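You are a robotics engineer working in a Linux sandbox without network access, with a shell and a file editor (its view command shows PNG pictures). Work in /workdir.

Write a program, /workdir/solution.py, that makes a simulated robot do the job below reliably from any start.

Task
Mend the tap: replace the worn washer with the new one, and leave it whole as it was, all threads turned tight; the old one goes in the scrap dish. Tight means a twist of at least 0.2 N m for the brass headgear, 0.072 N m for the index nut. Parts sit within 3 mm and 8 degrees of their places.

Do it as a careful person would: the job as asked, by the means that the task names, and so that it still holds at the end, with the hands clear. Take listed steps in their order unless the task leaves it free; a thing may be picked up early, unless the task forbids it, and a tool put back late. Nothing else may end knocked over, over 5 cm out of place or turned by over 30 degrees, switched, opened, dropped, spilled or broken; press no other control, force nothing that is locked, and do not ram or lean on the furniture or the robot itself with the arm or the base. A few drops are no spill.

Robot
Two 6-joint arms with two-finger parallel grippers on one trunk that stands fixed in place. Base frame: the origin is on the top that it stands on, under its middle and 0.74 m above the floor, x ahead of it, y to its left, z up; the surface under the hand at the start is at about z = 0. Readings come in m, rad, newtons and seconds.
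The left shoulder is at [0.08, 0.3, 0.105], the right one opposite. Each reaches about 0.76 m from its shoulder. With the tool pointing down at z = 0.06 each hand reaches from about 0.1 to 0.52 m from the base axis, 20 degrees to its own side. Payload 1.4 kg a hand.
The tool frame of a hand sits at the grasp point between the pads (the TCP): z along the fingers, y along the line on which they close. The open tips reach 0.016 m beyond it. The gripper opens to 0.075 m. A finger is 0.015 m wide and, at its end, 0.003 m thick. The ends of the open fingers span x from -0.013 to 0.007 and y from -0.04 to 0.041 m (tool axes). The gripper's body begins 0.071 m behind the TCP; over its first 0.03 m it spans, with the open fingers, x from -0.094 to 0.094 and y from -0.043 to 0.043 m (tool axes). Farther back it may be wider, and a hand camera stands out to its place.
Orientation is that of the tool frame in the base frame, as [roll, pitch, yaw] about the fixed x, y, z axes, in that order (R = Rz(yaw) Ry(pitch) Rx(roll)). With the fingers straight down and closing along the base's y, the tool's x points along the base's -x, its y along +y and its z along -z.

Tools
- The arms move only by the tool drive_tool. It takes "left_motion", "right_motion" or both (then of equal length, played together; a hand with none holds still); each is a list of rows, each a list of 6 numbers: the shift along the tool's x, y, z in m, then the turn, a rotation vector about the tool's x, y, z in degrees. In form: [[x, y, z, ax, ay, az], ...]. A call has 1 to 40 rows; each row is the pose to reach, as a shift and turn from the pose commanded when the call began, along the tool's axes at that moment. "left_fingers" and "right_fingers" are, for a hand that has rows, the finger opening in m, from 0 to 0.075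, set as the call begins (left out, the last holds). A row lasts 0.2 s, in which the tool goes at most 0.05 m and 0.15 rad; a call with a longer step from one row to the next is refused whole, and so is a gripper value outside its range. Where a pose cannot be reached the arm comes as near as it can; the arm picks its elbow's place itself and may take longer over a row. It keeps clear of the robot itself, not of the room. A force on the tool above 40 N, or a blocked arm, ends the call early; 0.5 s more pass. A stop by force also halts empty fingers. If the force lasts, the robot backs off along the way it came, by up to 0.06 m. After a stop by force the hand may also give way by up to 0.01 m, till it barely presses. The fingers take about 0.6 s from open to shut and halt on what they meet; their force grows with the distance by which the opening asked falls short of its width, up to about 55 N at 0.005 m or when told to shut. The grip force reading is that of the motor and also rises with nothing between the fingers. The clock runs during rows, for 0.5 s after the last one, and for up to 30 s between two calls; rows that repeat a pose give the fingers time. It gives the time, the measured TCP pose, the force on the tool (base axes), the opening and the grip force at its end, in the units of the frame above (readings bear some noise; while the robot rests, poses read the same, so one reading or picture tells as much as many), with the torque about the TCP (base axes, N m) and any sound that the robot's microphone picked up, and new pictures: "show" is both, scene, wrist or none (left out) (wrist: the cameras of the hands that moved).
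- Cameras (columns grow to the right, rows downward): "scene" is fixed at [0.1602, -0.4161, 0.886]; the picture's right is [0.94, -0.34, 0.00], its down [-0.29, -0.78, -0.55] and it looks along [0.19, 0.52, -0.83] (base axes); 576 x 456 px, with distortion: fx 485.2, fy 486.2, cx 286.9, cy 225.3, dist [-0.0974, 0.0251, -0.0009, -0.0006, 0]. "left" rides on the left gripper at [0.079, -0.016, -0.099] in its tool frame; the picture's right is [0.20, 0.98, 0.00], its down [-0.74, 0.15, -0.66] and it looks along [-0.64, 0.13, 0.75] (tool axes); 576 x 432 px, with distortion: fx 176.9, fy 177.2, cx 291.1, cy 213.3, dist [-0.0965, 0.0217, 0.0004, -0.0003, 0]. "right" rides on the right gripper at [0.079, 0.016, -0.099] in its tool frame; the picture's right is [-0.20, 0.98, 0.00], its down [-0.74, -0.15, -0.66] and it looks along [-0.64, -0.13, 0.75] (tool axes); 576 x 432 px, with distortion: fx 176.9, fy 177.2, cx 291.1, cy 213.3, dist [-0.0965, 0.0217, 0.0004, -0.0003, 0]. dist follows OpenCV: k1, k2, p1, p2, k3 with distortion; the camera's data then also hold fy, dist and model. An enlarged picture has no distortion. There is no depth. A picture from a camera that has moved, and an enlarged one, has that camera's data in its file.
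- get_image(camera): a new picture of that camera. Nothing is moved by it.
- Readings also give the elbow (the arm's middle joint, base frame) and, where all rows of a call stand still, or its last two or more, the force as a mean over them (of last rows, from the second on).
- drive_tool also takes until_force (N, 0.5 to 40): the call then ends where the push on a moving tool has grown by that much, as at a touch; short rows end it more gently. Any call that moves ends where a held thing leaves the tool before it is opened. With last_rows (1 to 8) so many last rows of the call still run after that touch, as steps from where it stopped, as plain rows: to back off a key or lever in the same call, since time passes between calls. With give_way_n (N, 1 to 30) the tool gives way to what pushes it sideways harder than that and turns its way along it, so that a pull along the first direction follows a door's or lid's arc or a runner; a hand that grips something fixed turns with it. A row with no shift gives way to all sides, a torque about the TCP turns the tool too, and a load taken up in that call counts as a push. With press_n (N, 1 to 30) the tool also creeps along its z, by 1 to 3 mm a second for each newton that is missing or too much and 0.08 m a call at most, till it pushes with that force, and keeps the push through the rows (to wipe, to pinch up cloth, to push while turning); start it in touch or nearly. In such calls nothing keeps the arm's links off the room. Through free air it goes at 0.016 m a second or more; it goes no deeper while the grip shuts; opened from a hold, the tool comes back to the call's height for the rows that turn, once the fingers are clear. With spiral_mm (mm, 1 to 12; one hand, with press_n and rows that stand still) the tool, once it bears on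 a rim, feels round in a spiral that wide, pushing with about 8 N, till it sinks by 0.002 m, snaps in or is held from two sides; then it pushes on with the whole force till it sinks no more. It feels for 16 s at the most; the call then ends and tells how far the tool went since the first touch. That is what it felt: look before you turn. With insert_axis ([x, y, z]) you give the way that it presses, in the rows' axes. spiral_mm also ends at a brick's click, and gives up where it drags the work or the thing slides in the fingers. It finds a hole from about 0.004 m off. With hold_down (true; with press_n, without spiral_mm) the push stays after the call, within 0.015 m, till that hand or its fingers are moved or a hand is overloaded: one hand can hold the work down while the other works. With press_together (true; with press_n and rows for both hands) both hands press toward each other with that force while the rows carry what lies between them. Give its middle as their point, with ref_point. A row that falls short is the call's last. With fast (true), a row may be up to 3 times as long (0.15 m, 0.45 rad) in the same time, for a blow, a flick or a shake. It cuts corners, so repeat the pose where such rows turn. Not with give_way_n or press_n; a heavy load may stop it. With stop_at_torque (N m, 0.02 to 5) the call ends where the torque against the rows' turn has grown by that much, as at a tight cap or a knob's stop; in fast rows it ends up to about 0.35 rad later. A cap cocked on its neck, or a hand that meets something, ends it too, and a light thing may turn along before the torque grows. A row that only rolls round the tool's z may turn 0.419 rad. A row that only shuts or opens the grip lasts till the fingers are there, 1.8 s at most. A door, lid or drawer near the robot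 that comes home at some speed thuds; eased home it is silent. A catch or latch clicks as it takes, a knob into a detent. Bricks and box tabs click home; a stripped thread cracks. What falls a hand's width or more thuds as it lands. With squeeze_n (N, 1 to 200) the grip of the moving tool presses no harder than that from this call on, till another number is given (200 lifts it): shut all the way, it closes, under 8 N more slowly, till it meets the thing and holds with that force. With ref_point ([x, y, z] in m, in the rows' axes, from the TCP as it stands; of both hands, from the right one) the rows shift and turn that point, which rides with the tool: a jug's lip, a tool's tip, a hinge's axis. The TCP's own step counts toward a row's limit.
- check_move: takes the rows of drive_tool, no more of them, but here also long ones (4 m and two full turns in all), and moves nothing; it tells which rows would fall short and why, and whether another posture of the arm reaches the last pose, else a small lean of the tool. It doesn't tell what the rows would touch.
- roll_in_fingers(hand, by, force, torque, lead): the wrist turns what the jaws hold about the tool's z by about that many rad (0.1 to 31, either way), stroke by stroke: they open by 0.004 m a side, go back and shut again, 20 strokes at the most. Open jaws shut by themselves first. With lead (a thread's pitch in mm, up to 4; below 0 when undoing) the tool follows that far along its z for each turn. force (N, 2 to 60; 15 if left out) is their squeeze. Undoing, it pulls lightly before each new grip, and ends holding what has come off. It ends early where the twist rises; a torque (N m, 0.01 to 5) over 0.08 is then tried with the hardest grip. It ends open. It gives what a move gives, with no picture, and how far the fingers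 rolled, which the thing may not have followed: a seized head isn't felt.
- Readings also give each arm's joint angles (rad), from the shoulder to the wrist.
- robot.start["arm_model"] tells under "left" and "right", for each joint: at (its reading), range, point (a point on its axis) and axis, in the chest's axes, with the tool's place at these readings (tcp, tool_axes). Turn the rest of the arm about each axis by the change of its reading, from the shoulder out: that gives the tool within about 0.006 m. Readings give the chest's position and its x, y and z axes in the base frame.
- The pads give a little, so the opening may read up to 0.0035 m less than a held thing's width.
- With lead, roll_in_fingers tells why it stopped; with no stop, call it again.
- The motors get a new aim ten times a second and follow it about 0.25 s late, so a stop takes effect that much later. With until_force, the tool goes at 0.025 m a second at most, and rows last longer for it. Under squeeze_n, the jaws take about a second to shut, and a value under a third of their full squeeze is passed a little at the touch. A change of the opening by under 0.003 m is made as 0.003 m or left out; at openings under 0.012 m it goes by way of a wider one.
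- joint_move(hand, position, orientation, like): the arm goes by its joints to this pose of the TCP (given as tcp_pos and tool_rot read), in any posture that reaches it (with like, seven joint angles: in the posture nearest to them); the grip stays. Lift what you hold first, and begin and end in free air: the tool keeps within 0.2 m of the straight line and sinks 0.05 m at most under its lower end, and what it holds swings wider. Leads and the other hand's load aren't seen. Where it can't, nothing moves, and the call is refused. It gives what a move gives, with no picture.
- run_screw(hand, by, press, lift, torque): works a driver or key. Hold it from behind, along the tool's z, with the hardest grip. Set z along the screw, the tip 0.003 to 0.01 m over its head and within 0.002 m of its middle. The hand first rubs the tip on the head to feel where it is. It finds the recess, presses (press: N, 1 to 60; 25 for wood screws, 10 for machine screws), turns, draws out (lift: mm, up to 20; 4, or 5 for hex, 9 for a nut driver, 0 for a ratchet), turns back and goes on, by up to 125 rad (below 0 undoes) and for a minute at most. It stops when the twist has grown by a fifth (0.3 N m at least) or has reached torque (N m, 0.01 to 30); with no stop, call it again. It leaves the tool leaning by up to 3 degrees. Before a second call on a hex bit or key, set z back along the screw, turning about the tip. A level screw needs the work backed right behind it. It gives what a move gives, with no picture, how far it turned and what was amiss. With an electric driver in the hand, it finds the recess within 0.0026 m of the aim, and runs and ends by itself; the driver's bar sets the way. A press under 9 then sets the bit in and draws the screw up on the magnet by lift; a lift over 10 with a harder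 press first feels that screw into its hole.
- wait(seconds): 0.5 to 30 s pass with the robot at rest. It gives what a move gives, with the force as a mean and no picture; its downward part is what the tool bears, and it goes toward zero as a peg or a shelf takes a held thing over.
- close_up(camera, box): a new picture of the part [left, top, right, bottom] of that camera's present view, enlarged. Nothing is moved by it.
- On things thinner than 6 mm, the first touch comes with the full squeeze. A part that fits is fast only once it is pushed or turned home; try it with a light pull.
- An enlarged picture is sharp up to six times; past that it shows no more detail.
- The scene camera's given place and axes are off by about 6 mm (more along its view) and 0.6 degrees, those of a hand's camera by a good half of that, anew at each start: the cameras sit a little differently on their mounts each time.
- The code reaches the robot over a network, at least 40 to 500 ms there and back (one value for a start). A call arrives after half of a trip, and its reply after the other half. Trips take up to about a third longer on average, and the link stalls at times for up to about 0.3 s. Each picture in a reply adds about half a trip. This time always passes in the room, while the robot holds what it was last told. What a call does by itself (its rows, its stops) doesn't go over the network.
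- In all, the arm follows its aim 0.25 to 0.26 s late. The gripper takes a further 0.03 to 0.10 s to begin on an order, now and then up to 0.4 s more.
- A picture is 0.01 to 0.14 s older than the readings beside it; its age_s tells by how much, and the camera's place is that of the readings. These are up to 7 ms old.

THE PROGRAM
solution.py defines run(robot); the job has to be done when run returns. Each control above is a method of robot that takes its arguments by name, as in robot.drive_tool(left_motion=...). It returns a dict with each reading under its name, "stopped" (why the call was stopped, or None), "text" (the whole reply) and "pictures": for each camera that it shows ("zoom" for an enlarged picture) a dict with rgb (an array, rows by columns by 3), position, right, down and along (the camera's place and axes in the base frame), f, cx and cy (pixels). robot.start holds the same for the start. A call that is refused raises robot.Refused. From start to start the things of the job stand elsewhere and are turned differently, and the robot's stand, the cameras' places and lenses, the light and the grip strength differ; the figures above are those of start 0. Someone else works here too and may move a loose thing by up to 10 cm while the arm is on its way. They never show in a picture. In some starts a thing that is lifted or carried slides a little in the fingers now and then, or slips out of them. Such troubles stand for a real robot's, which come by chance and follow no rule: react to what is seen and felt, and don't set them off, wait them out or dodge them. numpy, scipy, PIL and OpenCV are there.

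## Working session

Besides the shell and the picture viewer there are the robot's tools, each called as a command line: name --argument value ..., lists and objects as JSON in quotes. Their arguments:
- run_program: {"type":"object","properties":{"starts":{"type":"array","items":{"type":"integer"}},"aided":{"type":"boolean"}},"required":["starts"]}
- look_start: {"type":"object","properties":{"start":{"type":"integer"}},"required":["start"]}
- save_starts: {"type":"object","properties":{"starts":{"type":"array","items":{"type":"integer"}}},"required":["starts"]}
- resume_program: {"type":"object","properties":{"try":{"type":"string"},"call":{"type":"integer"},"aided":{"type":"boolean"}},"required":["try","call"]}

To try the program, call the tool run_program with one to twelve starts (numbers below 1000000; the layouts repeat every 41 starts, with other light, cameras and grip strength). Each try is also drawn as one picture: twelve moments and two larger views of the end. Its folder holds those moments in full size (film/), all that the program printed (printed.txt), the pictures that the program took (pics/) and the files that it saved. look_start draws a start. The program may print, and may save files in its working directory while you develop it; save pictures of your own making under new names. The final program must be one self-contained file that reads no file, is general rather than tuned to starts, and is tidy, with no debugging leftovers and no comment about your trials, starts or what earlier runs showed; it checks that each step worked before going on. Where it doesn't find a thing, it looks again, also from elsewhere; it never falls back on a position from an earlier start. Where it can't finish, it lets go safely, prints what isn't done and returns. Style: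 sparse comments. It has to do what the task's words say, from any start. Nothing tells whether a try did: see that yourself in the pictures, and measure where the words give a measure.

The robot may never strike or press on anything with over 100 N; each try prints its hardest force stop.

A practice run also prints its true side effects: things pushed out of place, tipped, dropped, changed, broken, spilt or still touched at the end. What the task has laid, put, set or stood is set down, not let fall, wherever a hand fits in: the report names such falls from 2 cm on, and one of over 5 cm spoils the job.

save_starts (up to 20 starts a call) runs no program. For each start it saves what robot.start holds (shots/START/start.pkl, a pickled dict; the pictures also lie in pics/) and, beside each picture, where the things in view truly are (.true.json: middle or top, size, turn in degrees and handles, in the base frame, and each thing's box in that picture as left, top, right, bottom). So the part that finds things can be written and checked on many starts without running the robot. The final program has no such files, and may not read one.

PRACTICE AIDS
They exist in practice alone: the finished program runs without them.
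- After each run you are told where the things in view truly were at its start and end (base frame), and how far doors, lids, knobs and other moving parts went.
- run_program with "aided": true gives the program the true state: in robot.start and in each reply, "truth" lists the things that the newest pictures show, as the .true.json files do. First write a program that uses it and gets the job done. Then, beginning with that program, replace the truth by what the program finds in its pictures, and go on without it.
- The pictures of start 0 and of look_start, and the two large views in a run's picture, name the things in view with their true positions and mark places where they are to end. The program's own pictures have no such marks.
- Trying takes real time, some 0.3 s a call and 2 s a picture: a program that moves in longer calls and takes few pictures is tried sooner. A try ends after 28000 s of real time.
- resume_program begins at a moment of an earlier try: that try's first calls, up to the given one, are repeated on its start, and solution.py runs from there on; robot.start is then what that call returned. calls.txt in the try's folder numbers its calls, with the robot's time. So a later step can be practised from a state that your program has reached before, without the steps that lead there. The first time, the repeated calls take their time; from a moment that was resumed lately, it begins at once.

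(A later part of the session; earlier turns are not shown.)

```bash
cd /workdir; sed -n 1,480p tap.py
```

```text
from base import *

SEAL = dict(z=0.069, top=0.071, width=0.0365)
RING = dict(z=0.1295, width=0.0215, height=0.005)
FOOT = dict(z=0.059, free=0.0645, width=0.02, height=0.009)
DISH = dict(floor=0.013, half=0.042, rim=0.031)
NUT_GRIP, NUT_FREE = 0.1358, 0.1413
HANDLE_GRIP = 0.121
WASHER_SEAT, WASHER_LENGTH = 0.045, 0.04
PITCH = 0.002
QUARTER = np.pi / 2
SWING = np.radians(50)
SIDE = np.radians(72)
ENTRY_YAW = np.radians(39)
STAND = np.array([0.042, 0.055, PLATE['top']])
CLEARING = np.array([-0.02, -0.15, BOARD['top']])
LEVELS = [0, BOARD['top'], PLATE['top']]
OVER_ALL = 0.165
LOOKOUTS = [(0, -0.1), (0, 0.1), (-0.08, -0.17), (-0.06, 0.19), (0.04, -0.2), (-0.1, 0.02), (0.07, 0)]
SWINGS = np.radians(np.arange(-135, 136, 15))
CANTS = np.radians([0, 10, -10, 20, -20, 30, -30])
SCORES = [0]
NUDGES = [0, 0, 0.0015, -0.0015, 0.003, -0.003]

def heading(a):
    return np.array([np.cos(a), np.sin(a), 0.0])

def off_axis(P):
    return np.hypot(P[0], P[1])

def level(P, z):
    return np.array([P[0], P[1], z], float)

def ground(P):
    on_plate = (np.abs(P[..., :2]) < PLATE['half']).all(-1)
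    on_board = (np.abs(P[..., :2] - [BOARD['x'], 0]) < BOARD['half']).all(-1)
    return np.where(on_plate, PLATE['top'], on_board * BOARD['top'])

def over_board(P):
    return np.clip(P[:2], [-0.1, -0.2], [0.05, 0.2])

def cylinder(c, P, up, radius, low, high, arcs=()):
    """Points and tangents of a cylinder's two sides and of the named halves of its rims, as seen from c."""
    s = unit(np.cross(up, c - P))
    f = np.cross(s, up) * np.sign((c - P) @ up)
    h = np.linspace(low, high, int((high - low) / 0.0015) + 2)[:, None]
    points, tangents = [P + h * up + s * radius, P + h * up - s * radius], [h * 0 + up] * 2
    a = np.linspace(0.1, np.pi - 0.1, int(radius / 0.0005))[:, None]
    for height, half in arcs:
        points.append(P + height * up + radius * (np.cos(a) * s + half * np.sin(a) * f))
        tangents.append(half * np.cos(a) * f - np.sin(a) * s)
    return np.concatenate(points), np.concatenate(tangents)

def washer_shape(c, P, up, length=0.039):
    disc = cylinder(c, P, up, 0.0094, 0.0005, 0.0065, [(0.0003, 1), (0.0065, -1)])
    stem = cylinder(c, P, up, 0.0038, 0.009, length, [(length, -1)] * (length > 0.038))
    return np.concatenate([disc, stem], 1)

def crown_shape(c, P, up):
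    ring = cylinder(c, P, up, 0.0107, 0.068, 0.073, [(0.068, 1)])
    nut = cylinder(c, P, up, 0.0096, 0.073, 0.086, [(0.073, 1), (0.0863, -1)])
    return np.concatenate([ring, nut], 1)

def top_shape(c, P, up):
    if up[2] > 0.9:
        return np.concatenate([crown_shape(c, P, up), cylinder(c, P, up, 0.0222, 0.009, 0.026, [(0.009, 1)])], 1)
    loose = cylinder(c, P, up, 0.0222, 0.017, 0.028)
    return np.concatenate([crown_shape(c, P, up), loose, cylinder(c, P, up, 0.01, 0, 0.006, [(0, 1)])], 1)

def mark_points(c, P, up, low, high, radius):
    """Points on the near side of a stretch of a cylinder."""
    s = unit(np.cross(up, c - P))
    a, h = np.tile([-0.6, 0, 0.6], 7)[:, None], np.linspace(low, high, 21)[:, None]
    return P + h * up + radius * (np.cos(a) * np.cross(s, up) + np.sin(a) * s)

def handle_shape(c, P, yaw):
    a, points, tangents = np.linspace(0, 2 * np.pi, 20, endpoint=False)[:, None], [], []
    for k in range(4):
        arm = heading(yaw + k * QUARTER)
        ball = P + Z * 0.062 + arm * 0.0235
        s = unit(np.cross(arm, c - ball))
        t = unit(np.cross(s, c - ball))
        shaft = cylinder(c, P + Z * 0.062, arm, 0.003, 0.011, 0.017)
        points += [ball + 0.0051 * (np.cos(a) * s + np.sin(a) * t), shaft[0]]
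        tangents += [np.cos(a) * t - np.sin(a) * s, shaft[1]]
    points, front = np.concatenate(points), unit(level(c - P, 0))
    shown = ((points - P) @ front > 0) | (np.abs((points - P) @ np.cross(front, Z)) > 0.012)
    return points[shown], np.concatenate(tangents)[shown]

# Lengths run along a part's axis from its foot. mark: the stretch and radius that have its colour;
# rests: where it touches the ground when it lies, and how high its axis is there.
Part = namedtuple('Part', 'name colour mark shape least rests grip gap widths squeeze weight carry')
TOP = Part('top of the tap', is_blue, (0.069, 0.072, 0.0107), top_shape, 0.1, [(0.012, 0.0185), (0.062, 0.022)],
           NUT_GRIP - FOOT['z'], 0.034, (0.017, 0.0202), 200, 2.5, 0.098)
NEW = Part('new washer', is_brass, (0.01, 0.036, 0.0038), washer_shape, 0.18, [(0.003, 0.0098), (0.039, 0.0038)],
           0.0305, 0.026, (0.004, 0.009), 25, 0, 0.12)
WORN = NEW._replace(name='worn washer', colour=is_dull, least=0.16)

class Edges:
    def __init__(self, view, colour=None, blur=1.2):
        self.view, I = view, balanced(view, blur)
        self.slope = [np.gradient(np.log(I + 0.25), axis=k) * blur for k in (1, 0)]
        self.mask = colour and np.float32(colour(I))

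    def fit(self, shape, P, reach, step=1.0, mark=None):
        """Slides an outline, and points that should have the colour, over the picture.

        Gives the ray on which P then lies, and how well it fits."""
        v, (points, tangents) = self.view, shape
        uv = v.px(points)
        t = unit(v.px(points + tangents * 1e-4) - uv + 1e-9).astype(np.float32)
        grid = np.arange(-reach, reach + step / 2, step)
        shifts = np.stack(np.meshgrid(grid, grid), -1).reshape(-1, 1, 2)
        gx, gy = (sample(g, shifts + uv) for g in self.slope)
        across = np.linalg.norm(gx * t[:, 1:] - gy * t[:, :1], axis=2)
        along = np.linalg.norm(gx * t[:, :1] + gy * t[:, 1:], axis=2)
        score = (np.sqrt(across) - np.sqrt(along)).mean(1)
        if mark is not None:
            score *= np.minimum(sample(self.mask, shifts + v.px(mark)).mean(1) / 0.5, 1)
        return v.ray(v.px(P) + shifts[score.argmax(), 0]), score.max()

    def place(self, shape, P, up, reach, normal=Z, mark=None):
        """Finds where on the plane through P an outline fits best, within about `reach` metres."""
        v = self.view
        reach *= v.f[0] / np.linalg.norm(P - v.c)
        for reach, step in [(reach, max(1.5, reach / 20)), (4, 1.0), (1.5, 0.3)]:
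            ray, score = self.fit(shape(v.c, P, up), P, reach, step, mark and mark_points(v.c, P, up, *mark))
            P = v.c + ray * ((P - v.c) @ normal) / (ray @ normal)
        return P, score

def standing_poses(part, view, uv):
    """The ways in which a part may stand so that its mark shows at uv."""
    mark = np.mean(part.mark[:2])
    for z in LEVELS + [SEAL['top']]:
        P = view.on_level(uv, z + mark) - Z * mark
        if z == (SEAL['top'] if off_axis(P) < 0.02 else ground(P)):
            yield P, Z

def lying_poses(part, view, uv):
    mark, ((s0, h0), (s1, h1)) = np.mean(part.mark[:2]), part.rests
    for a, z0, z1 in product(np.radians(np.arange(0, 360, 10)), LEVELS, LEVELS):
        slope = np.clip((z1 + h1 - z0 - h0) / (s1 - s0), -0.7, 0.7)
        up = heading(a) * np.sqrt(1 - slope ** 2) + Z * slope
        P = view.on_level(uv, z0 + h0 + slope * (mark - s0)) - up * mark
        if ground(P + up * s0) == z0 and ground(P + up * s1) == z1:
            yield P, up

def poses_about(part, P, up):
    if up[2] > 0.9:
        return [(P, up)]
    turned = (rot(Z * a) @ unit(up + Z * rise) for a, rise in product(np.radians(np.arange(-8, 8.1, 2)), (-0.08, 0, 0.08)))
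    return [(P + (up - axis) * np.mean(part.mark[:2]), axis) for axis in turned]

def recognise(part, view, poses, reach):
    """Of the given poses (foot, axis), the one in which the part shows best, moved to where it shows."""
    edges = Edges(view, part.colour)

    def best(poses, reach):
        fits = [(*edges.place(part.shape, P, up, reach, mark=part.mark), up) for P, up in poses]
        return max(fits, key=lambda fit: fit[1], default=(Z, 0, Z))
    P, score, up = best(poses, reach)
    if score > part.least / 3:
        P, score, up = best(poses_about(part, P, up), 0.003)
    SCORES[0] = score
    return (P, up) if score > part.least else None

def spots(view, colour, near, posts):
    """Patches of a colour on or by the board: the nearest to a place first, fringes and those on posts last."""
    mask, found = np.uint8(colour(balanced(view, 0.6))), []
    thick = cv2.morphologyEx(mask, cv2.MORPH_OPEN, np.ones((3, 3)))
    fringes = [blob for blob in blobs(mask, 5)[:60] if not thick[blob].any()]
    for blob in blobs(thick, 9)[:60] + fringes:
        uv = np.argwhere(blob).mean(0)[::-1]
        P = view.on_level(uv, 0.03)
        if view.ray(uv)[2] < 0 and (np.abs(P[:2] - [BOARD['x'], 0]) < np.add(BOARD['half'], 0.07)).all():
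            covered = any(off_axis(view.on_level(uv, z)[:2] - [x, y]) < radius + 0.005
                          for x, y, radius, top in posts for z in np.linspace(0.025, top, 8))
            thin = not thick[blob].any()
            found.append((covered + thin / 2, off_axis(P[:2] - near[:2]) - 0.004 * np.sqrt(min(blob.sum(), 60)), *uv))
    return [np.array(spot[2:]) for spot in sorted(found)]

def locate_dish(view):
    step = 0.003
    x, y = np.arange(-0.22, 0.2, step), np.arange(-0.3, 0.36, step)
    uv = view.px(x[:, None, None] * X + y[None, :, None] * Y + Z * 0.027)
    red = np.float32(is_red(sample(balanced(view), uv)) & view.inside(uv))
    radius = np.hypot(*np.mgrid[-28:29, -28:29]) * step
    pattern = np.where(radius < 0.048, 1, -1.0 * (radius > 0.06) * (radius < 0.084))
    score = cv2.filter2D(red, -1, np.float32(pattern), borderType=cv2.BORDER_CONSTANT) / (pattern > 0).sum()
    i, j = np.nonzero(blobs(score > score.max() - 0.05, 1)[0])
    return np.array([x[i].mean(), y[j].mean(), DISH['floor']]) if score.max() > 0.6 else None

def hand_points(gap):
    """Points on the fingers, and on housing, camera and wrist, in the tool's axes from the fingertips."""
    finger = [[sx * (0.0055 + 0.42 * d), sy * (gap / 2 + 0.003 + 0.33 * d), -d]
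              for d, sx, sy in product(np.arange(0, 0.088, 0.011), (-1, 0, 1), (-1, -0.5, 0, 0.5, 1))]
    housing = product(np.linspace(-0.04, 0.04, 5), np.linspace(-0.043, 0.043, 5), np.arange(-0.22, -0.08, 0.022))
    camera = [(x, y, z) for x, z in [(0.063, -0.129), (0.095, -0.101), (0.109, -0.118)] for y in (-0.04, -0.016, 0.008)]
    return np.array(finger), np.array([*housing, *camera])

class Profile:
    """An upright, metric picture of the plane through the tap's axis."""
    step = 2e-4

    def __init__(self, view):
        self.view = view
        self.towards = unit(level(-view.c, 0))
        self.across = np.cross(self.towards, Z)
        self.u, self.z = np.arange(-0.05, 0.05, self.step), np.arange(0.04, 0.185, self.step)
        uv = view.px(self.point(self.u[None, :, None], self.z[:, None, None]))
        self.I = np.where(view.inside(uv, 0)[..., None], sample(balanced(view), uv), np.float32(1))

    def point(self, u, z):
        return u * self.across + z * Z

    def match(self, mask, width, height):
        w, h = (int(a / self.step / 2) * 2 + 1 for a in (width, height))
        pattern = np.pad(np.ones((h, w), np.float32), 8, constant_values=-1)
        score = cv2.filter2D(np.float32(mask), -1, pattern / (w * h), borderType=cv2.BORDER_CONSTANT)
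        i, j = np.nonzero(blobs(score > score.max() - 0.01, 1)[0])
        return self.point(self.u[j].mean(), self.z[i].mean()), score.max()

    def ring(self):
        P, score = self.match(is_blue(self.I), RING['width'], RING['height'])
        return P + (self.view.c - P) * 0.0085 / off_axis(self.view.c) * Z if score > 0.35 else None

    def foot(self):
        P, score = self.match(is_brass(self.I), FOOT['width'], FOOT['height'])
        return P if score > 0.2 else None

    def stem(self, part, top):
        """Whether the last stretch of a washer's stem shows over the mouth, up to this height."""
        def end(c, P, up):
            return cylinder(c, P, up, 0.0038, -0.011, 0, [(0, -1)])
        P, score = Edges(self.view, part.colour).place(end, Z * top, Z, 0.002, self.towards, (-0.011, -0.001, 0.0038))
        self.scores = (score, 0, *(P - Z * top))
        return score > 0.15

    def seal(self):
        for blob in blobs(is_red(self.I), 1000):
            i, j = np.nonzero(blob)
            if 0.031 < np.ptp(j) * self.step < 0.042 and np.ptp(i) * self.step < 0.013:
                ends = np.array([[e, i[np.abs(j - e) < 12].mean()] for e in (j.min(), j.max())])
                ends[:, 0] += scan(self.I, ends, np.array([[1.0, 0]] * 2), 5)[0]
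                return [self.point(self.u[0] + u * self.step, self.z[0] + z * self.step) for u, z in ends]
        return None

    def true_view(self):
        """The camera's pose, corrected by the known size and place of the red seal."""
        ends = self.seal()
        if ends is None:
            return self.view
        span = ends[1] - ends[0]
        Q = rot(np.cross(unit(span), self.across))
        scale = SEAL['width'] / np.linalg.norm(span)
        return self.view.at(Z * SEAL['z'] + Q @ (self.view.c - np.mean(ends, 0)) * scale, Q @ self.view.R)

class Job:
    """The left hand works; the right one lends its camera. Places count from the foot of the tap's axis."""

    def __init__(self, robot):
        self.robot = robot
        self.hand, self.eye = Arm(robot, 'left'), Arm(robot, 'right')
        self.lean, self.cant = TILT, 0.0
        self.sight = self.stand = self.dish = self.missed = None
        self.last_seen = {}

    # Moving

    def upright(self, p, swing=0.0):
        return attitude(self.hand.bearing(p) + swing, self.lean, self.cant)

    def route(self, p, R):
        """The way to a pose in free air, with the hand tilted outwards only as far as its reach asks."""
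        outwards = heading(self.hand.bearing(p) - QUARTER)
        for tilt in np.arange(0, 0.7, 0.04):
            try:
                return self.hand.line(p, rot(outwards * tilt) @ R)
            except Trouble:
                pass
        return self.hand.line(p)

    def go(self, p, swing=0.0, **options):
        for _ in range(3):
            if self.hand.follow(self.route(p, self.upright(p, swing)), **options):
                return
        raise Trouble('the way is blocked')

    def rise(self, z):
        p, R = self.hand.pose()
        if p[2] < z - 0.01:
            self.hand.follow(self.route(level(p, z), R))

    def travel(self, P, swing=0.0):
        z = self.hand.held.carry if self.hand.held else OVER_ALL
        self.rise(z)
        if P[0] < -0.06 or P[1] < -0.03:
            self.stand_back()
        self.go(level(P, z), swing)

    def posts(self):
        """The tap's body and spout and the parked top, as upright cylinders (x, y, radius, top)."""
        posts = [(0, 0, 0.026, 0.086)] + [(x, 0, 0.014, 0.062) for x in (-0.035, -0.06, -0.085)]
        if self.stand is not None:
            x, y, z = self.stand
            posts += [(x, y, 0.029, z + 0.068), (x, y, 0.011, z + 0.088)]
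        return posts

    def clearance(self, P, R, gap):
        tips = P + R @ (TIP - self.hand.point)
        fingers, body = (tips + points @ R.T for points in hand_points(gap))
        points = np.vstack([fingers, body])
        gaps = [np.maximum(np.hypot(*(points[:, :2] - [x, y]).T) - radius, points[:, 2] - top).min()
                for x, y, radius, top in self.posts()]
        if self.dish is not None:
            to_rim = np.abs(np.abs(points - self.dish)[:, :2].max(1) - DISH['half'] - 0.004) - 0.005
            gaps.append(np.maximum(to_rim, points[:, 2] - DISH['rim']).min())
        low = np.vstack([body, fingers[ground(fingers) > ground(tips)]])
        return min(*gaps, (low[:, 2] - ground(low)).min())

    def stance(self, P, gap, ways):
        """Of the ways (cost, swing, lean, cant) to hold the hand at P, takes the best that it can reach."""
        bearing = self.hand.bearing(P)

        def loss(way):
            return way[0] - min(self.clearance(P, attitude(bearing + way[1], *way[2:]), gap), 0.012)
        for _, swing, self.lean, self.cant in sorted(ways, key=loss):
            try:
                for offset in (0, heading(bearing) * 0.012 + Z * 0.035, -(heading(bearing) + Z) * 0.008):
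                    self.hand.joints(P + offset, self.upright(P, swing))
                return swing
            except Trouble:
                pass
        self.lean, self.cant = TILT, 0.0
        raise Trouble('a place is out of reach')

    def come_to(self, P, gap, swings=SWINGS, cants=(0.0,)):
        """Brings the hand 4 cm over P, as near to its present lean as reach and room allow; gives its swing."""
        swing = self.stance(P, gap, [(0.002 * abs(swing) + 0.01 * more + 0.005 * abs(cant), swing, self.lean + more, cant)
                                     for swing, more, cant in product(swings, np.arange(0, 0.55, 0.04), cants)])
        self.travel(P, swing)
        self.go(P + Z * 0.04, swing)
        return swing

    def turn(self, z0, z1, a0, a1, **options):
        n, q, path = int(abs(a1 - a0) / 0.12) + 1, self.hand.q, []
        for k in np.arange(1, n + 1) / n:
            q = self.hand.joints(Z * (z0 + (z1 - z0) * k), self.upright(Z, a0 + (a1 - a0) * k), q)
            path.append(q)
        return self.hand.follow(path, **options)

    # Seeing

    def look(self):
        """Corrects the hand's reading of its pose from the edges of the plate and the board."""
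        seen = self.hand.picture()
        v = fit_bench(seen)
        v = v if v.support.sum() >= 100 else seek_bench(seen)
        if v:
            self.hand.correct(v)
        self.hand.board = seen.board
        return self.hand.camera(seen)

    def find_tap(self):
        hand, eye = self.hand, self.eye
        for arm in (eye, hand):
            arm.sync()
            arm.move(level(arm.pose()[0], 0.22), attitude(0, 0.5))
        found = [find_bench(View(self.robot.start['pictures']['scene']))]
        for yaw in (0.45, -0.3, -0.8):
            if max(score for _, score in found) > 0.45:
                break
            for arm, a in [(eye, -yaw), (hand, yaw)]:
                arm.move(level(arm.points[0], 0.25) + heading(a) * 0.21, attitude(a, 0.55))
            scene = View(self.robot.get_image(camera='scene')['pictures']['scene'])
            found += map(find_bench, [scene, hand.picture(), eye.picture()])
        origin, score = max(found, key=lambda place: place[1])
        if score < 0.25:
            raise Trouble('the tap was not found')
        hand.origin = origin
        for P in np.array([[-0.05, 0, 0.2], [-0.08, 0.05, 0.22], [-0.08, -0.06, 0.2], [-0.11, 0, 0.18], [0, 0, 0.22]]):
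            hand.move(P, attitude(hand.bearing(P), 0.45))
            seen = hand.picture()
            v = seek_bench(seen)
            if v:
                hand.origin = eye.origin = origin + 0.6 * level(seen.c - v.c, 0)
                hand.correct(v)
                return
        raise Trouble('the tap was not found from close by')

    def find_fingertips(self):
        for spot in [(-0.12, -0.1), (-0.14, -0.17), (-0.03, -0.17), (-0.13, -0.13)]:
            self.go(level(spot, 0.19))
            self.go(level(spot, 0.085))
            done = self.hand.calibrate()
            self.rise(0.19)
            if done:
                return self.go(Z * 0.18)
        raise Trouble('the fingertips were not found')

    def watch(self):
        """Brings the other hand's camera beside the tap, level with its mouth."""
        eye, d = self.eye, heading(SIDE)
        eye.move(-d * 0.17 + Z * 0.2, attitude(SIDE, 0.55))
        seen = eye.picture()
        v, eye.board = seek_bench(seen), seen.board
        if v:
            eye.correct(v)
        eye.move(-d * 0.14 + Z * 0.097, attitude(SIDE + 0.11, 0.97))
        self.sight = eye.camera()

    def stand_back(self):
        eye = self.eye
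        if self.sight is not None:
            self.sight = None
            eye.move(-heading(SIDE) * 0.17 + Z * 0.22, attitude(SIDE, 0.55))
            eye.move(level(eye.points[0] + [0.26, -0.05, 0], 0.26) - eye.origin, attitude(-0.2, 0.6))

    def profile(self, seal_shows=True):
        if self.sight is None:
            self.travel(Z)
            self.watch()
        size = np.array([58, 43.5])
        uv = self.eye.lens.at(self.sight.c, self.sight.R).px(Z * 0.112)
        reply = self.robot.close_up(camera=self.eye.side, box=[int(a) for a in np.r_[uv - size, uv + size]])
        v = View(reply['pictures']['zoom']).at(self.sight.c, self.sight.R)
        v.board = self.eye.board
        for _ in range(2 * seal_shows):
            v = self.sight = Profile(v).true_view()
        return Profile(v)

    def carry_by(self, seen, low, high, beyond):
        """From now on the hand steers the held thing's lower end, and leans so that the thing is upright."""
        hand, c = self.hand, seen.view.c
        p, R = hand.pose()
        low, high = (c + (P - c) * ((p - c) @ R[:, 1]) / ((P - c) @ R[:, 1]) for P in (low, high))
        up = unit(high - low)
        hand.point = hand.point + R.T @ (low - up * beyond - p)
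        self.lean = np.arctan2(-up @ R[:, 0], -up @ R[:, 2])

    def gauge_top(self):
        seen = self.profile()
        ring, foot = seen.ring(), seen.foot()
        if ring is None or foot is None or abs(np.linalg.norm(foot - ring) - 0.066) > 0.008:
            return False
        self.carry_by(seen, ring + unit(foot - ring) * 0.066, ring, 0.0045)
        return True

    def gauge_washer(self):
        seen = self.profile()
        edges, (p, R) = Edges(seen.view), self.hand.pose()
        tip = p + R @ (TIP - self.hand.point)

        def best(angles, start):
            fits = []
            for a in angles:
                up = rot(R[:, 1] * a) @ Z
                fits.append((*edges.place(lambda *pose: washer_shape(*pose, 0.024), start(up), up, 0.008, R[:, 1]), a, up))
            return max(fits, key=lambda fit: fit[1])
        P, _, a, _ = best(np.radians(np.arange(-36, 37, 4)), lambda up: tip - up * NEW.grip)
        P, score, _, up = best(a + np.radians(np.arange(-3, 3.1, 0.75)), lambda up: P)
        self.scores = (score,)
        if score < 0.18:
            return False
        self.carry_by(seen, P, P + up * 0.02, 0)
        return True

    def gauge(self):
        """Measures from the side how the part sits in the fingers, from higher up if it doesn't show."""
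        hand = self.hand
        for _ in range(4):
            if self.gauge_top() if hand.held is TOP else self.gauge_washer():
                return
            hand.lower(min(hand.pose()[0][2] + 0.008, 0.106))
        raise Trouble(f'the {hand.held.name} is not seen under the fingers')

    def find_top(self, P):
        """Where the top stands on its foot near P, and which way its handle points."""
        edges = Edges(self.hand.picture(P + Z * 0.07))
        P, score = edges.place(crown_shape, P, Z, 0.012)
```

```bash
cd /workdir; sed -n 480,950p tap.py
```

```text
        P, score = edges.place(crown_shape, P, Z, 0.012)
        yaws = np.radians(np.arange(0, 90, 1.5))
        fits = [edges.fit(handle_shape(edges.view.c, P, yaw), P, 2)[1] for yaw in yaws]
        self.scores = (score, max(fits))
        return (P, yaws[np.argmax(fits)]) if score > 0.13 else (None, None)

    def find_dish(self, view):
        dish = locate_dish(view)
        self.dish = self.dish if dish is None else dish
        return dish

    def confirm(self, part, *poses):
        P, up = poses[0]
        view = self.hand.picture(P + up * part.grip * 0.6, 64)
        return recognise(part, view, poses, 0.015)

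    def spot(self, part, view, near):
        """Finds the part in a view. A lying one takes a look from another side, as a standing one can look alike."""
        for uv in spots(view, part.colour, near, self.posts() * (part is not TOP))[:5]:
            close = self.hand.picture(view.on_level(uv, 0.03), 64)
            standing, lying = (recognise(part, close, poses(part, view, uv), 0.01) for poses in (standing_poses, lying_poses))
            if lying:
                P, up = lying
                self.travel(over_board(P), -0.6 * np.sign(np.cross(heading(self.hand.bearing(P)), P - view.c)[2]))
                self.find_dish(self.look())
                return self.confirm(part, *filter(None, [standing, lying]))
            if standing:
                return standing
        return None

    def search(self, name, find, near=None):
        for place in ([] if near is None else [over_board(near)]) + LOOKOUTS:
            self.travel(place)
            found = find(self.look(), np.array(place if near is None else near))
            if found is not None:
                return found
        raise Trouble(f'the {name} was not found')

    def nut_height(self, seal_shows=True):
        """The height at which to grip the nut, if the top sits in the tap's mouth."""
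        ring = self.profile(seal_shows).ring()
        if ring is not None and off_axis(ring) < 0.008 and abs(ring[2] - RING['z']) < 0.018:
            return ring[2] + NUT_GRIP - RING['z']
        return None

    def seated(self, part):
        if part is TOP:
            return (self.nut_height() or 1) < NUT_FREE + 0.0025
        seen = self.profile()
        return seen.stem(part, WASHER_SEAT + WASHER_LENGTH) and not seen.stem(part, WASHER_SEAT + WASHER_LENGTH + 0.016)

    # Taking and leaving

    def let_go(self, gap):
        self.hand.held, self.hand.point, self.lean, self.cant = None, TIP, TILT, 0.0
        self.hand.fingers(gap)

    def grip(self, widths, squeeze=200):
        self.hand.fingers(0, squeeze_n=squeeze)
        return widths[0] < self.hand.gap < widths[1]

    def hold(self, part, foot):
        """Notes that the part is in the fingers; the hand now steers its foot."""
        p, R = self.hand.pose()
        self.hand.held, self.hand.point, self.cant = part, TIP + R.T @ (foot - p) * [1, 0, 1], 0.0
        if part is TOP:
            self.stand = None

    def reach(self, P, gap, swing=0.0, find=lambda P: P):
        """Lowers the open fingers to P, which `find` checks from close by."""
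        hand = self.hand
        for _ in range(3):
            hand.move(*hand.above(P, self.upright(P, swing), 0.018), left_fingers=gap)
            self.look()
            P, aim = find(P), P
            if P is None or np.linalg.norm(P - aim) < 0.005:
                break
        if P is None or not hand.trim(hand.above(P, self.upright(P, swing), 0.018)[0], 0.0015, 0.003):
            return None
        hand.lower(P[2] + 0.002)
        return P if hand.trim(P, 0.0008) else None

    def take(self, part, P, up, tips, swing, squeeze):
        """Grips the part with the fingertips at `tips`, or where a close look shows that they belong.

        A part that doesn't show from close by has been moved, or is hidden if it is then seen in the same place."""
        def close(aim):
            found = self.confirm(part, (P + aim - tips, up))
            if found:
                return found[0] + tips - P
            hidden = self.missed is not None and off_axis(P - self.missed) < 0.008
            self.missed = P
            return aim if hidden else None
        aim = self.reach(tips, part.gap, swing, close)
        if aim is not None and self.grip(part.widths, squeeze):
            self.hold(part, P + aim - tips)
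            return True
        self.let_go(part.gap)
        return False

    def take_standing(self, part, P):
        tips = P + Z * part.grip
        if part is TOP:
            yaw = self.find_top(P)[1] or 0.0
            swing = self.come_to(tips, part.gap, [wrap(yaw + self.hand.bearing(Z) - self.hand.bearing(P) - ENTRY_YAW, QUARTER)])
        else:
            swing = self.come_to(tips, part.gap)
        if self.take(part, P, Z, tips, swing, part.squeeze):
            self.hand.lower(P[2] + 0.012)

    def take_lying(self, part, P, up):
        """Grips a lying part across its axis and, but for the worn washer, stands it up."""
        self.stand_back()
        hand, middle = self.hand, P + up * (part.grip + 0.004 * (part is TOP))
        slant, ways = np.arccos(up[2]), []
        along = np.arctan2(up[1], up[0]) - hand.bearing(middle)
        for side, lean, cant in product((1, -1), np.radians(np.arange(-40, 61, 5)), CANTS):
            if part is NEW and slant - lean < 1.15:
                cost = 0.003 * (slant - lean)
            else:
                cost = 0.01 + 0.004 * abs(lean - 0.3)
            ways.append((cost + 0.012 * abs(cant), wrap(along + (side < 0) * np.pi), -side * lean, cant))
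        swing = self.stance(middle, part.gap, ways)
        room = middle[2] - ground(middle) - 0.0055 * abs(np.sin(self.lean))
        tips = middle + self.upright(middle, swing)[:, 2] * min(0.006, room / np.cos(self.lean))
        self.travel(tips, swing)
        self.go(tips + Z * 0.04, swing)
        if not self.take(part, P, up, tips, swing, 15 if part is TOP else part.squeeze):
            return
        if part is TOP:
            self.right_top(up, swing)
        elif part is NEW:
            self.right_washer(up)

    def set_down(self, P, gap, press, swing=0.0):
        hand = self.hand
        p, R = hand.above(P, self.upright(P, swing), 0.008)
        hand.move(p, R, step=0.015)
        hand.trim(p, 0.001, 0.002)
        hand.lower(P[2] - press)
        self.last_seen[hand.held.name] = P
        self.let_go(gap)

    def right_top(self, up, swing):
        """Raises the top in an arc about its foot, letting its nut pivot in the light grip, and parks it."""
        hand, lean = self.hand, self.lean
        foot = hand.pose()[0] + level(up, 0) * 0.01
        hand.point = TIP
        for share in (0.25, 0.5, 0.75, 1):
            self.lean = lean + (0.4 - lean) * share
            self.go(level(foot, ground(foot) + 0.012 * (1 - share)) + unit(up + (Z - up) * share) * TOP.grip, swing)
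        self.grip(TOP.widths)
        self.hold(TOP, hand.pose()[0] - Z * TOP.grip)
        self.travel(Z)
        self.look()
        self.park_top()

    def right_washer(self, up):
        """Stands the lying washer on the clearing; if the hand can't lean that far, lays it there crosswise."""
        spot, R = CLEARING, self.hand.pose()[1]
        lean = np.arctan2(-up @ R[:, 0], -up @ R[:, 2])
        self.rise(NEW.carry)
        if abs(lean) < 1.25:
            self.lean = np.clip(lean, -0.95, 0.85)
            swing = self.come_to(spot, NEW.gap)
        else:
            spot = spot + Z * NEW.rests[0][1]
            swing = self.come_to(spot, NEW.gap, [-QUARTER if lean > 0 else 1.0], CANTS)
        self.look()
        self.set_down(spot, NEW.gap, 0.0, swing)

    def fetch(self, part):
        """Finds the part, in the tap or wherever else it stands or lies, and tries to take it up."""
        near = self.last_seen.get(part.name)
        if near is not None and off_axis(near) < 0.04:
            z = self.nut_height() if part is TOP else None
            if z is not None:
                return self.unscrew(z)
            if part is WORN and self.seated(part):
                return self.draw_worn()
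        P, up = self.search(part.name, lambda view, near: self.spot(part, view, near), near)
        self.last_seen[part.name] = P
        return self.take_standing(part, P) if up[2] > 0.9 else self.take_lying(part, P, up)

    def carry(self, part, deliver, arrived, first=None):
        """Fetches and delivers a part, anew if it slips out or is missed, till a look shows it in its place."""
        hand = self.hand
        for attempt in range(10):
            try:
                first() if first and not attempt else self.fetch(part)
                if not hand.held:
                    continue
                deliver()
            except Lost:
                self.last_seen[part.name] = hand.pose()[0]
                self.let_go(part.gap)
            if arrived():
                return
        raise Trouble(f'the {part.name} could not be brought to its place')

    # The steps

    def grip_nut(self, z, swing):
        for _ in range(3):
            self.hand.trim(Z * z, 0.0015, 0.001)
            if self.grip(TOP.widths):
                return
            self.let_go(TOP.gap)
            self.reach(Z * z, TOP.gap, swing)
        raise Trouble('the fingers do not find the index nut')

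    def lifts(self):
        """Whether a light pull raises the hand."""
        hand, pull = self.hand, np.eye(6)[1] * 0.06
        before = hand.pose()[0][2]
        hand.send([hand.aim - pull] * 4)
        if hand.pose()[0][2] - before > 0.004:
            return True
        hand.send([hand.aim + pull] * 2)
        return False

    def unscrew(self, z=NUT_GRIP):
        """Turns the whole top out by its nut, till it lifts."""
        hand, start = self.hand, -SWING * (z < NUT_FREE - 0.002)
        self.travel(Z)
        self.look()
        self.reach(Z * min(z, NUT_FREE + 0.008), 0.032, start)
        for _ in range(24):
            end = SWING if start and z < NUT_FREE + 0.0003 else 0.0
            low, z = min(z, NUT_FREE), z + PITCH * (end - start) / (2 * np.pi)
            high = min(z, NUT_FREE)
            self.grip_nut(low, start)
            self.turn(low, high, start, end, learn=False)
            if not end and self.lifts():
                break
            self.let_go(0.03)
            start = -SWING
            self.turn(high, high, end, start)
        else:
            raise Trouble('the headgear does not come free')
        self.hold(TOP, hand.pose()[0] - Z * TOP.grip)
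        hand.lower(FOOT['z'] + 0.018)
        self.gauge()
        hand.trim(Z * hand.pose()[0][2], 0.0015, 0.003)
        hand.move(Z * 0.095, self.upright(Z), step=0.005)

    def park_top(self):
        if off_axis(self.hand.pose()[0]) < 0.02:
            self.gauge()
        self.travel(STAND)
        self.look()
        self.set_down(STAND, 0.04, 0.003)

    def top_parked(self):
        if off_axis(self.last_seen[TOP.name] - STAND) < 0.015:
            self.rise(0.135)
            found = self.confirm(TOP, (STAND, Z))
            self.stand = found and found[0]
        return self.stand is not None

    def draw_worn(self):
        tips = Z * (WASHER_SEAT + WORN.grip)
        self.go(Z * 0.135)
        self.reach(tips, 0.022)
        if not self.grip(WORN.widths, WORN.squeeze):
            self.last_seen[WORN.name] = tips
            return self.let_go(0.022)
        self.hold(WORN, Z * WASHER_SEAT)
        self.hand.move(Z * 0.085, self.upright(Z), step=0.005)
        self.gauge_washer()

    def scrap_worn(self):
        near = None
        for _ in range(4):
            near = self.search('scrap dish', lambda view, _: self.find_dish(view), np.array([0, 0.1]) if near is None else near)
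            swing = self.come_to(near, WORN.gap)
            dish = self.find_dish(self.look())
            if dish is not None and off_axis(dish - near) < 0.015:
                p, R = self.hand.pose()
                lying = (R @ (TIP - self.hand.point))[2] < 0.015
                return self.set_down(dish + Z * WORN.rests[0][1] * lying, WORN.gap, 0.001, swing)
        raise Trouble('the scrap dish is not where it was seen')

    def worn_scrapped(self):
        near = self.last_seen[WORN.name]
        self.rise(0.13)
        view = self.look()
        dish = self.find_dish(view)
        found = dish is not None and off_axis(dish - near) < 0.1 and self.spot(WORN, view, dish)
        return bool(found) and np.abs(found[0] + found[1] * 0.015 - dish)[:2].max() < DISH['half']

    def centre(self, mouth, z, entry):
        """Holds the part at height z so that the shoulder alone brings it upright over the mouth at `entry`."""
        hand = self.hand
        for _ in range(5):
            self.gauge()
            (p, R), (p0, R0) = hand.above(level(mouth, entry), self.upright(Z), z - entry), hand.pose()
            askew = np.linalg.norm(rotvec(R @ R0.T)[:2]) > 0.025
            if not askew and off_axis(p - p0) < 0.0007 and abs(p[2] - p0[2]) < 0.0015:
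                return
            if askew or np.linalg.norm(p - p0) > 0.004:
                hand.move(p + Z * 0.002, R, step=0.005)
                self.look()
            hand.trim(p, 0.0004, 0.001)

    def sink(self, z):
        if self.hand.pose()[0][2] > z + 0.001:
            self.hand.lower(z)
        return self.hand.pose()[0][2] < z + 0.0025

    def seat_washer(self):
        hand = self.hand
        self.travel(Z)
        if self.sight is None:
            self.watch()
        self.go(Z * 0.088)
        self.look()
        for nudge in NUDGES:
            self.centre(heading(SIDE) * nudge, 0.077, 0.069)
            if self.sink(0.07) and self.sink(0.064):
                break
            hand.lower(0.08)
        else:
            raise Trouble('the new washer does not enter the tap')
        seat = Z * max(WASHER_SEAT, SEAL['top'] + 0.002 - np.linalg.norm(hand.point - TIP))
        p, R = hand.above(seat, self.upright(Z), 0.005)
        hand.move(p, R, step=0.004)
        hand.trim(p, 0.001, 0.0015)
        self.sink(seat[2] - 0.0005)
        self.last_seen[NEW.name] = seat
        self.let_go(0.02)

    def washer_seated(self):
        self.rise(0.135)
        return off_axis(self.last_seen[NEW.name]) < 0.04 and self.seated(NEW)

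    def seat_top(self):
        hand = self.hand
        self.travel(Z)
        self.look()
        for nudge in NUDGES:
            mouth = heading(SIDE) * nudge
            self.centre(mouth, 0.089, 0.078)
            if self.sink(0.081) and self.sink(0.076):
                self.gauge_top()
                hand.trim(hand.above(level(mouth / 2, 0.07), self.upright(Z), 0.005)[0], 0.0006, 0.002)
                if self.sink(0.067):
                    self.sink(0.063)
                    self.last_seen[TOP.name] = hand.pose()[0]
                    return self.let_go(0.032)
            hand.lower(0.092)
        raise Trouble('the headgear does not enter the tap')

    def top_seated(self):
        return off_axis(self.last_seen[TOP.name]) < 0.04 and self.seated(TOP)

    def handle_yaw(self, z=NUT_GRIP):
        for _ in range(3):
            yaw = self.find_top(Z * (z - TOP.grip))[1]
            if yaw is not None:
                return yaw
            self.look()
        raise Trouble('the handle is not seen')

    def stroke(self, z, half):
        self.grip_nut(z, half)
        self.turn(z, z - 0.001, half, -half, learn=False, relax=False)
        self.let_go(0.03)

    def screw_in(self):
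        """Runs the top most of the way down its thread; tells whether it has sunk as it should."""
        z = first = self.nut_height(False) or NUT_FREE
        self.reach(Z * z, 0.032, SWING)
        for k in range(9):
            self.stroke(z, SWING)
            z = max(z - PITCH * SWING / np.pi, NUT_GRIP)
            self.turn(z, z, -SWING, SWING if k < 8 else 0.6)
        return (self.nut_height(False) or 1) < max(first - 0.003, NUT_GRIP + 0.002)

    def run_home(self):
        """Short strokes, till the fingers slip round the nut and the handle stands still; gives the handle's yaw."""
        yaw = self.handle_yaw()
        for _ in range(12):
            self.stroke(NUT_GRIP + 0.0003, 0.6)
            self.turn(NUT_GRIP, NUT_GRIP, -0.6, 0.6)
            yaw, before = self.handle_yaw(), yaw
            if (before - yaw + 0.1) % QUARTER < 0.3:
                return yaw
        raise Trouble('the headgear does not screw home')

    def pull(self, yaw, angle):
        """Turns the handle by two of its balls; gives the twist at the end, or None if the fingers came off."""
        hand, swing = self.hand, wrap(yaw - self.hand.bearing(Z) - 0.28, QUARTER) + 0.28
        hand.fingers(0.072)
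        hand.point = TIP * 0.3
        self.reach(Z * HANDLE_GRIP, 0.072, swing)
        held = self.grip((0.05, 0.06)) and self.turn(HANDLE_GRIP, HANDLE_GRIP, swing, swing - angle - 0.05,
                                                     learn=False, relax=False, hold=5)
        twist = hand.torque[2] if held and hand.gap > 0.05 else None
        self.let_go(0.072)
        self.rise(0.15)
        self.go(Z * 0.15)
        self.look()
        return twist

    def tighten(self):
        """The last pull on the handle drags the nut along, tightens both threads and squares the handle."""
        for _ in range(3):
            yaw = self.run_home()
            angle = left = yaw if 0.25 < yaw < 0.7 else 0.45
            goal, twist = yaw - angle, None
            for _ in range(3):
                twist = self.pull(goal + left, left)
                left = wrap(self.handle_yaw() - goal - 0.3, QUARTER) + 0.3
                if twist is not None or left < 0.1:
                    break
            if twist > 0.33 if twist is not None else left < angle - 0.15:
                return
            self.reach(Z * NUT_GRIP, 0.032, 0.6)
        raise Trouble('the threads do not come tight')

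    def open_tap(self):
        self.find_tap()
        self.find_fingertips()
        self.watch()
        self.carry(TOP, self.park_top, self.top_parked, self.unscrew)

    def remove_washer(self):
        self.carry(WORN, self.scrap_worn, self.worn_scrapped, self.draw_worn)

    def fit_washer(self):
        self.carry(NEW, self.seat_washer, self.washer_seated)

    def close_tap(self):
        for _ in range(3):
            self.carry(TOP, self.seat_top, self.top_seated)
            if self.screw_in():
                return
        raise Trouble('the headgear does not catch its thread')

    def withdraw(self):
        """Sets down what is still held, and takes both hands clear."""
        part = self.hand.held
        try:
            if part is TOP:
                self.travel(STAND)
                self.set_down(STAND, 0.04, 0.003)
            elif part:
                self.stand_back()
                self.set_down(CLEARING, part.gap, 0.001, self.come_to(CLEARING, part.gap))
        except Trouble:
            pass
        self.let_go(max(self.hand.gap, TOP.gap))
        self.rise(0.2)
        self.stand_back()

def run(robot):
    job = Job(robot)
    steps = [('take the top off the tap', job.open_tap), ('put the worn washer in the scrap dish', job.remove_washer),
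             ('fit the new washer', job.fit_washer), ('screw the top back in', job.close_tap), ('tighten both threads', job.tighten)]
    try:
        while steps:
            steps[0][1]()
            steps.pop(0)
    except (Trouble, robot.Refused) as trouble:
        print(f'Stopped, as {trouble}. Not done:', '; '.join(name for name, _ in steps))
    try:
        job.withdraw()
    except (Trouble, robot.Refused) as trouble:
        print(f'The hands are not clear, as {trouble}.')
```

```bash
cd /workdir; cat dev7.py; echo ----; cat devkit.py; echo ----; cat dev.py; echo ---; cat mk.sh; echo ---; cat t7.py; ls runs | tail -30
```

```text
"""Deliberate drops: the fingers open and shut again after the held part has been carried a given way."""
import dev, json, fcntl, os
from dev import *
PLAN=[]; WAY=[0.0]; STOP=['top_seated']
def plan(rob):
    if rob.old:
        p=json.load(open(os.path.dirname(rob.path)+'/plan.json'))
    else:
        with open('/workdir/scen.txt','r+') as f:
            fcntl.flock(f,fcntl.LOCK_EX); L=f.read().split('\n'); f.seek(0); f.truncate(); f.write('\n'.join(L[1:]))
        p=json.loads(L[0])
    if rob.r is not None: json.dump(p,open('plan.json','w'))
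    PLAN[:]=p; print('plan',p)
STEP=['']
for n in ['open_tap','remove_washer','fit_washer','close_tap']:
    def wrap_step(n=n,f=getattr(Job,n)):
        def g(J): STEP[0]=n; return f(J)
        setattr(Job,n,g)
    wrap_step()
trace(Job,'hold',lambda J,r,*a: WAY.__setitem__(0,0.0))
_send=Arm.send
def send(arm,aims,**o):
    if arm.held and PLAN and PLAN[0][0]==STEP[0]:
        last=arm.aim
        for k,q in enumerate(aims):
            WAY[0]+=np.linalg.norm(arm.fk(q)[0]-arm.fk(last)[0]); last=q
            if WAY[0]>PLAN[0][1]:
                PLAN.pop(0); held=arm.held
                _send(arm,list(aims[:k+1])+[q]*2); arm.held=None
                S(JOB[-1],'!! DROP',held.name,state(arm))
                arm.fingers(arm.gap+0.012,3); arm.fingers(0); arm.held=held
                S(JOB[-1],'!! DROPPED',state(arm),true(arm.robot,KEY[held.name],*(['nut'] if held is TOP else [])))
                return _send(arm,[q])
    return _send(arm,aims,**o)
Arm.send=send
def screw_in(J): raise Trouble('the test is over')
def main(rob):
    plan(rob)
    if STOP: Job.screw_in=screw_in
    dev.main(rob)
----
"""Development wrapper: records every reply, replays them offline, prints the truth."""
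import pickle,os,sys,time,glob,numpy as np,cv2,traceback
np.set_printoptions(precision=1,suppress=True,linewidth=220)
def pack(r):
    r=dict(r); r['pictures']={k:dict(p,rgb=cv2.imencode('.png',np.asarray(p['rgb']))[1]) for k,p in (r.get('pictures') or {}).items()}; return r
def unpack(r):
    r=dict(r); r['pictures']={k:dict(p,rgb=cv2.imdecode(p['rgb'],1)) for k,p in r['pictures'].items()}; return r
def records(path):
    out=[]
    with open(path,'rb') as f:
        while True:
            try: out.append(pickle.load(f))
            except EOFError: return out
class End(BaseException): pass
class Rec:
    def __init__(s,robot,old=None,upto=None,quiet=False):
        s.r=robot; s.path=old; s.n=0; s.truth={}; s.fresh={}; s.quiet=quiet
        s.old=records(old)[:None if upto is None else upto+1] if old else []
        s.Refused=robot.Refused if robot else RuntimeError
        s.f=open('log.pkl','wb') if robot else None
        s.start=unpack(s.old[0][2]) if s.old else robot.start
        s.note('start',{},s.start)
    def note(s,name,k,r):
        for t in r.get('truth') or []: s.truth[t['name']]=t; s.fresh[t['name']]=s.n
        s.last=r
        if s.f: pickle.dump(s.old[s.n] if s.n<len(s.old) else (name,k,pack(r)),s.f); s.f.flush()
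    @property
    def live(s): return s.r is None or s.n>=len(s.old)-1
    def __getattr__(s,name):
        if name.startswith('__'): raise AttributeError
        def f(**k):
            if s.n+1<len(s.old):
                n0,k0,r=s.old[s.n+1]
                if n0!=name: raise End(f'replay differs at {s.n+1}: {name} for {n0}')
                r=unpack(r)
            elif s.r is None: raise End('end of log')
            else: r=getattr(s.r,name)(**k)
            s.n+=1; s.note(name,k,r)
            if name in ('drive_tool','wait','joint_move') and s.live and not s.quiet:
                for l in r['text'].split('\n'):
                    if not l.startswith(('t:','left_','right_','chest','left joints','right joints')) and l.strip(): say(s,'  ##',l[:160])
            return r
        return f
def say(rob,*a):
    if rob.live: print(rob.n,*a,**(dict(file=open('dev.txt','a')) if rob.r is not None else {}))
def state(arm):
    p,R=arm.pose(); yaw=np.degrees(np.arctan2(-R[0,1],R[1,1]))
    return f"p {p*1000} yaw {yaw:.0f} tilt {np.degrees(np.arctan2(-R[2,0],-R[2,2])):.1f} side {np.degrees(np.arcsin(R[2,1])):.1f} gap {arm.gap*1000:.1f} Tz {arm.torque[2]:.2f}"
def true(rob,*names):
    o=np.array(rob.start_tap); out=[]
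    for n in names:
        t=[v for k,v in rob.truth.items() if n in k]; f=[v for k,v in rob.fresh.items() if n in k]
        if t: t=t[0]; out.append(f"{n}{'' if f[0]>=rob.n-1 else '(old)'} {np.round((np.array(t['centre'])-o)*1000).astype(int)} y{t['yaw']:.0f} t{t['tilt']:.0f}")
    return ' | '.join(out)
def trace(cls,name,after):
    f=getattr(cls,name)
    def g(self,*a,**k):
        r=f(self,*a,**k); after(self,r,*a,**k); return r
    setattr(cls,name,g)
def tap_of(rob):
    rob.start_tap=np.r_[rob.truth['index nut']['centre'][:2],0] if 'index nut' in rob.truth else np.zeros(3)
----
from devkit import *
from tap import *
import tap
S=lambda J,*a: say(J.robot,*a)
KEY={'top of the tap':'headgear','new washer':'new','worn washer':'worn'}
def sc(o): return np.round(np.array(getattr(o,'scores',[]),float)*100)
def pose(r): return r if not r else f'{r[0]*1000} up {np.round(r[1]*100)}'
trace(Job,'look',lambda J,v,*a: S(J,'look',state(J.hand)))
trace(Job,'gauge_top',lambda J,r: S(J,'gauge',r,state(J.hand),'point',J.hand.point*1000,f'lean {np.degrees(J.lean):.1f}',true(J.robot,'headgear')))
trace(Job,'gauge_washer',lambda J,r: S(J,'gauge',r,sc(J),state(J.hand),'point',J.hand.point*1000,f'lean {np.degrees(J.lean):.1f}',true(J.robot,KEY[J.hand.held.name])))
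trace(Job,'reach',lambda J,r,P,*a,**k: S(J,'reach',None if r is None else r*1000,state(J.hand)))
trace(Job,'grip',lambda J,r,*a,**k: S(J,'grip',r,state(J.hand),J.hand.reply['left_grasp_force']))
trace(Job,'sink',lambda J,r,z: S(J,'sink',round(z,4),r,state(J.hand)))
trace(Job,'stance',lambda J,r,P,*a: S(J,'stance',P*1000,np.degrees(r)))
trace(Job,'find_top',lambda J,r,P: S(J,'top',r[0] is not None and (r[0]*1000,round(np.degrees(r[1]))),sc(J),true(J.robot,'headgear','handle','nut')))
trace(Job,'confirm',lambda J,r,part,*a: S(J,'confirm',part.name,pose(r),round(float(SCORES[0]),3),true(J.robot,KEY[part.name])))
trace(Job,'spot',lambda J,r,part,*a: S(J,'spot',part.name,pose(r),round(float(SCORES[0]),3),true(J.robot,KEY[part.name])))
trace(Job,'turn',lambda J,r,*a,**k: k and S(J,'turn',state(J.hand)))
trace(Job,'nut_height',lambda J,r,*a: S(J,'nut',r and round(r*1000,1),true(J.robot,'headgear','handle','nut')))
trace(Job,'seated',lambda J,r,part: S(J,'seated',part.name,r,true(J.robot,KEY[part.name])))
trace(Job,'pull',lambda J,r,y,a: S(J,'pull',round(np.degrees(y)),round(np.degrees(a)),r,true(J.robot,'headgear','handle','nut')))
trace(Job,'set_down',lambda J,r,P,*a: S(J,'set down',P*1000,state(J.hand)))
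trace(Job,'take_lying',lambda J,r,*a: S(J,'take_lying',state(J.hand)))
JOB=[]
trace(Profile,'stem',lambda p,r,part,top: JOB and S(JOB[-1],'stem',part.name,top,r,np.round(np.array(p.scores)*[100,100,1000,1000,1000],1)))
trace(Job,'__init__',lambda J,r,rob: JOB.append(J))
_let_go=Job.let_go
def let_go(J,gap):
    if J.hand.held and J.hand.gap<0.003:
        S(J,'!! LOST',J.hand.held.name,state(J.hand)); print('LOST',J.hand.held.name,'at call',J.robot.n)
    _let_go(J,gap)
Job.let_go=let_go
for n in ['find_tap','find_fingertips','watch','stand_back','unscrew','park_top','top_parked','draw_worn','scrap_worn','worn_scrapped','fetch','seat_washer','washer_seated','seat_top','top_seated','screw_in','run_home','tighten','right_top','right_washer']:
    trace(Job,n,lambda J,r,*a,n=n: S(J,'==',n,r,f"t {J.robot.last.get('t',0):.0f}"))
def main(rob):
    tap_of(rob)
    tap.run(rob)
    S(JOB[-1],'END',true(rob,'headgear','handle','nut','new','worn','seal','dish'))
---
#!/bin/bash
# mk.sh module [run call]
if [ -z "$2" ]; then a=""; else a=",'/workdir/runs/$2/log.pkl',$3"; fi
cat > /workdir/solution.py <<EOF
import sys; sys.path.insert(0,'/workdir')
from $1 import *
def run(robot):
    main(Rec(robot$a))
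EOF
---
import re,glob,sys,numpy as np
for d in sorted(sum((glob.glob(f'runs/{p}_*') for p in sys.argv[1:]),[])):
    L=open(d+'/dev.txt').read().split('\n')
    k=[i for i,l in enumerate(L) if '== seat_top' in l]; e=[i for i,l in enumerate(L) if '== screw_in' in l]
    if not e: continue
    free=[float(l.split('Tz ')[1]) for l in L[k[-1]:e[-1]] if ' turn ' in l]
    gf=[float(l.split()[-1]) for l in L[e[-1]:] if ' grip True' in l]
    out=[]
    for l in L[e[-1]:]:
        if ' turn ' in l: out.append('T'+l.split('Tz ')[1])
        elif ' top (' in l: out.append('/'.join(re.findall(r' y(-?\d+) ',l)))
        elif ' pull ' in l: out.append('P'+l.split()[3])
    print(d[5:],f'free {np.median(free):.2f} grip {np.median(gf):.0f}',' '.join(out[-11:]))
034_start51
034_start52
034_start53
034_start54
034_start55
034_start56
034_start57
035_start54
036_start42
037_start42
038_start58
038_start59
038_start60
038_start82
038_start83
038_start84
039_start83
039_start85
039_start94
039_start95
040_start20
040_start21
040_start22
040_start23
040_start24
040_start25
040_start26
041_start20
041_start22
041_start26
```

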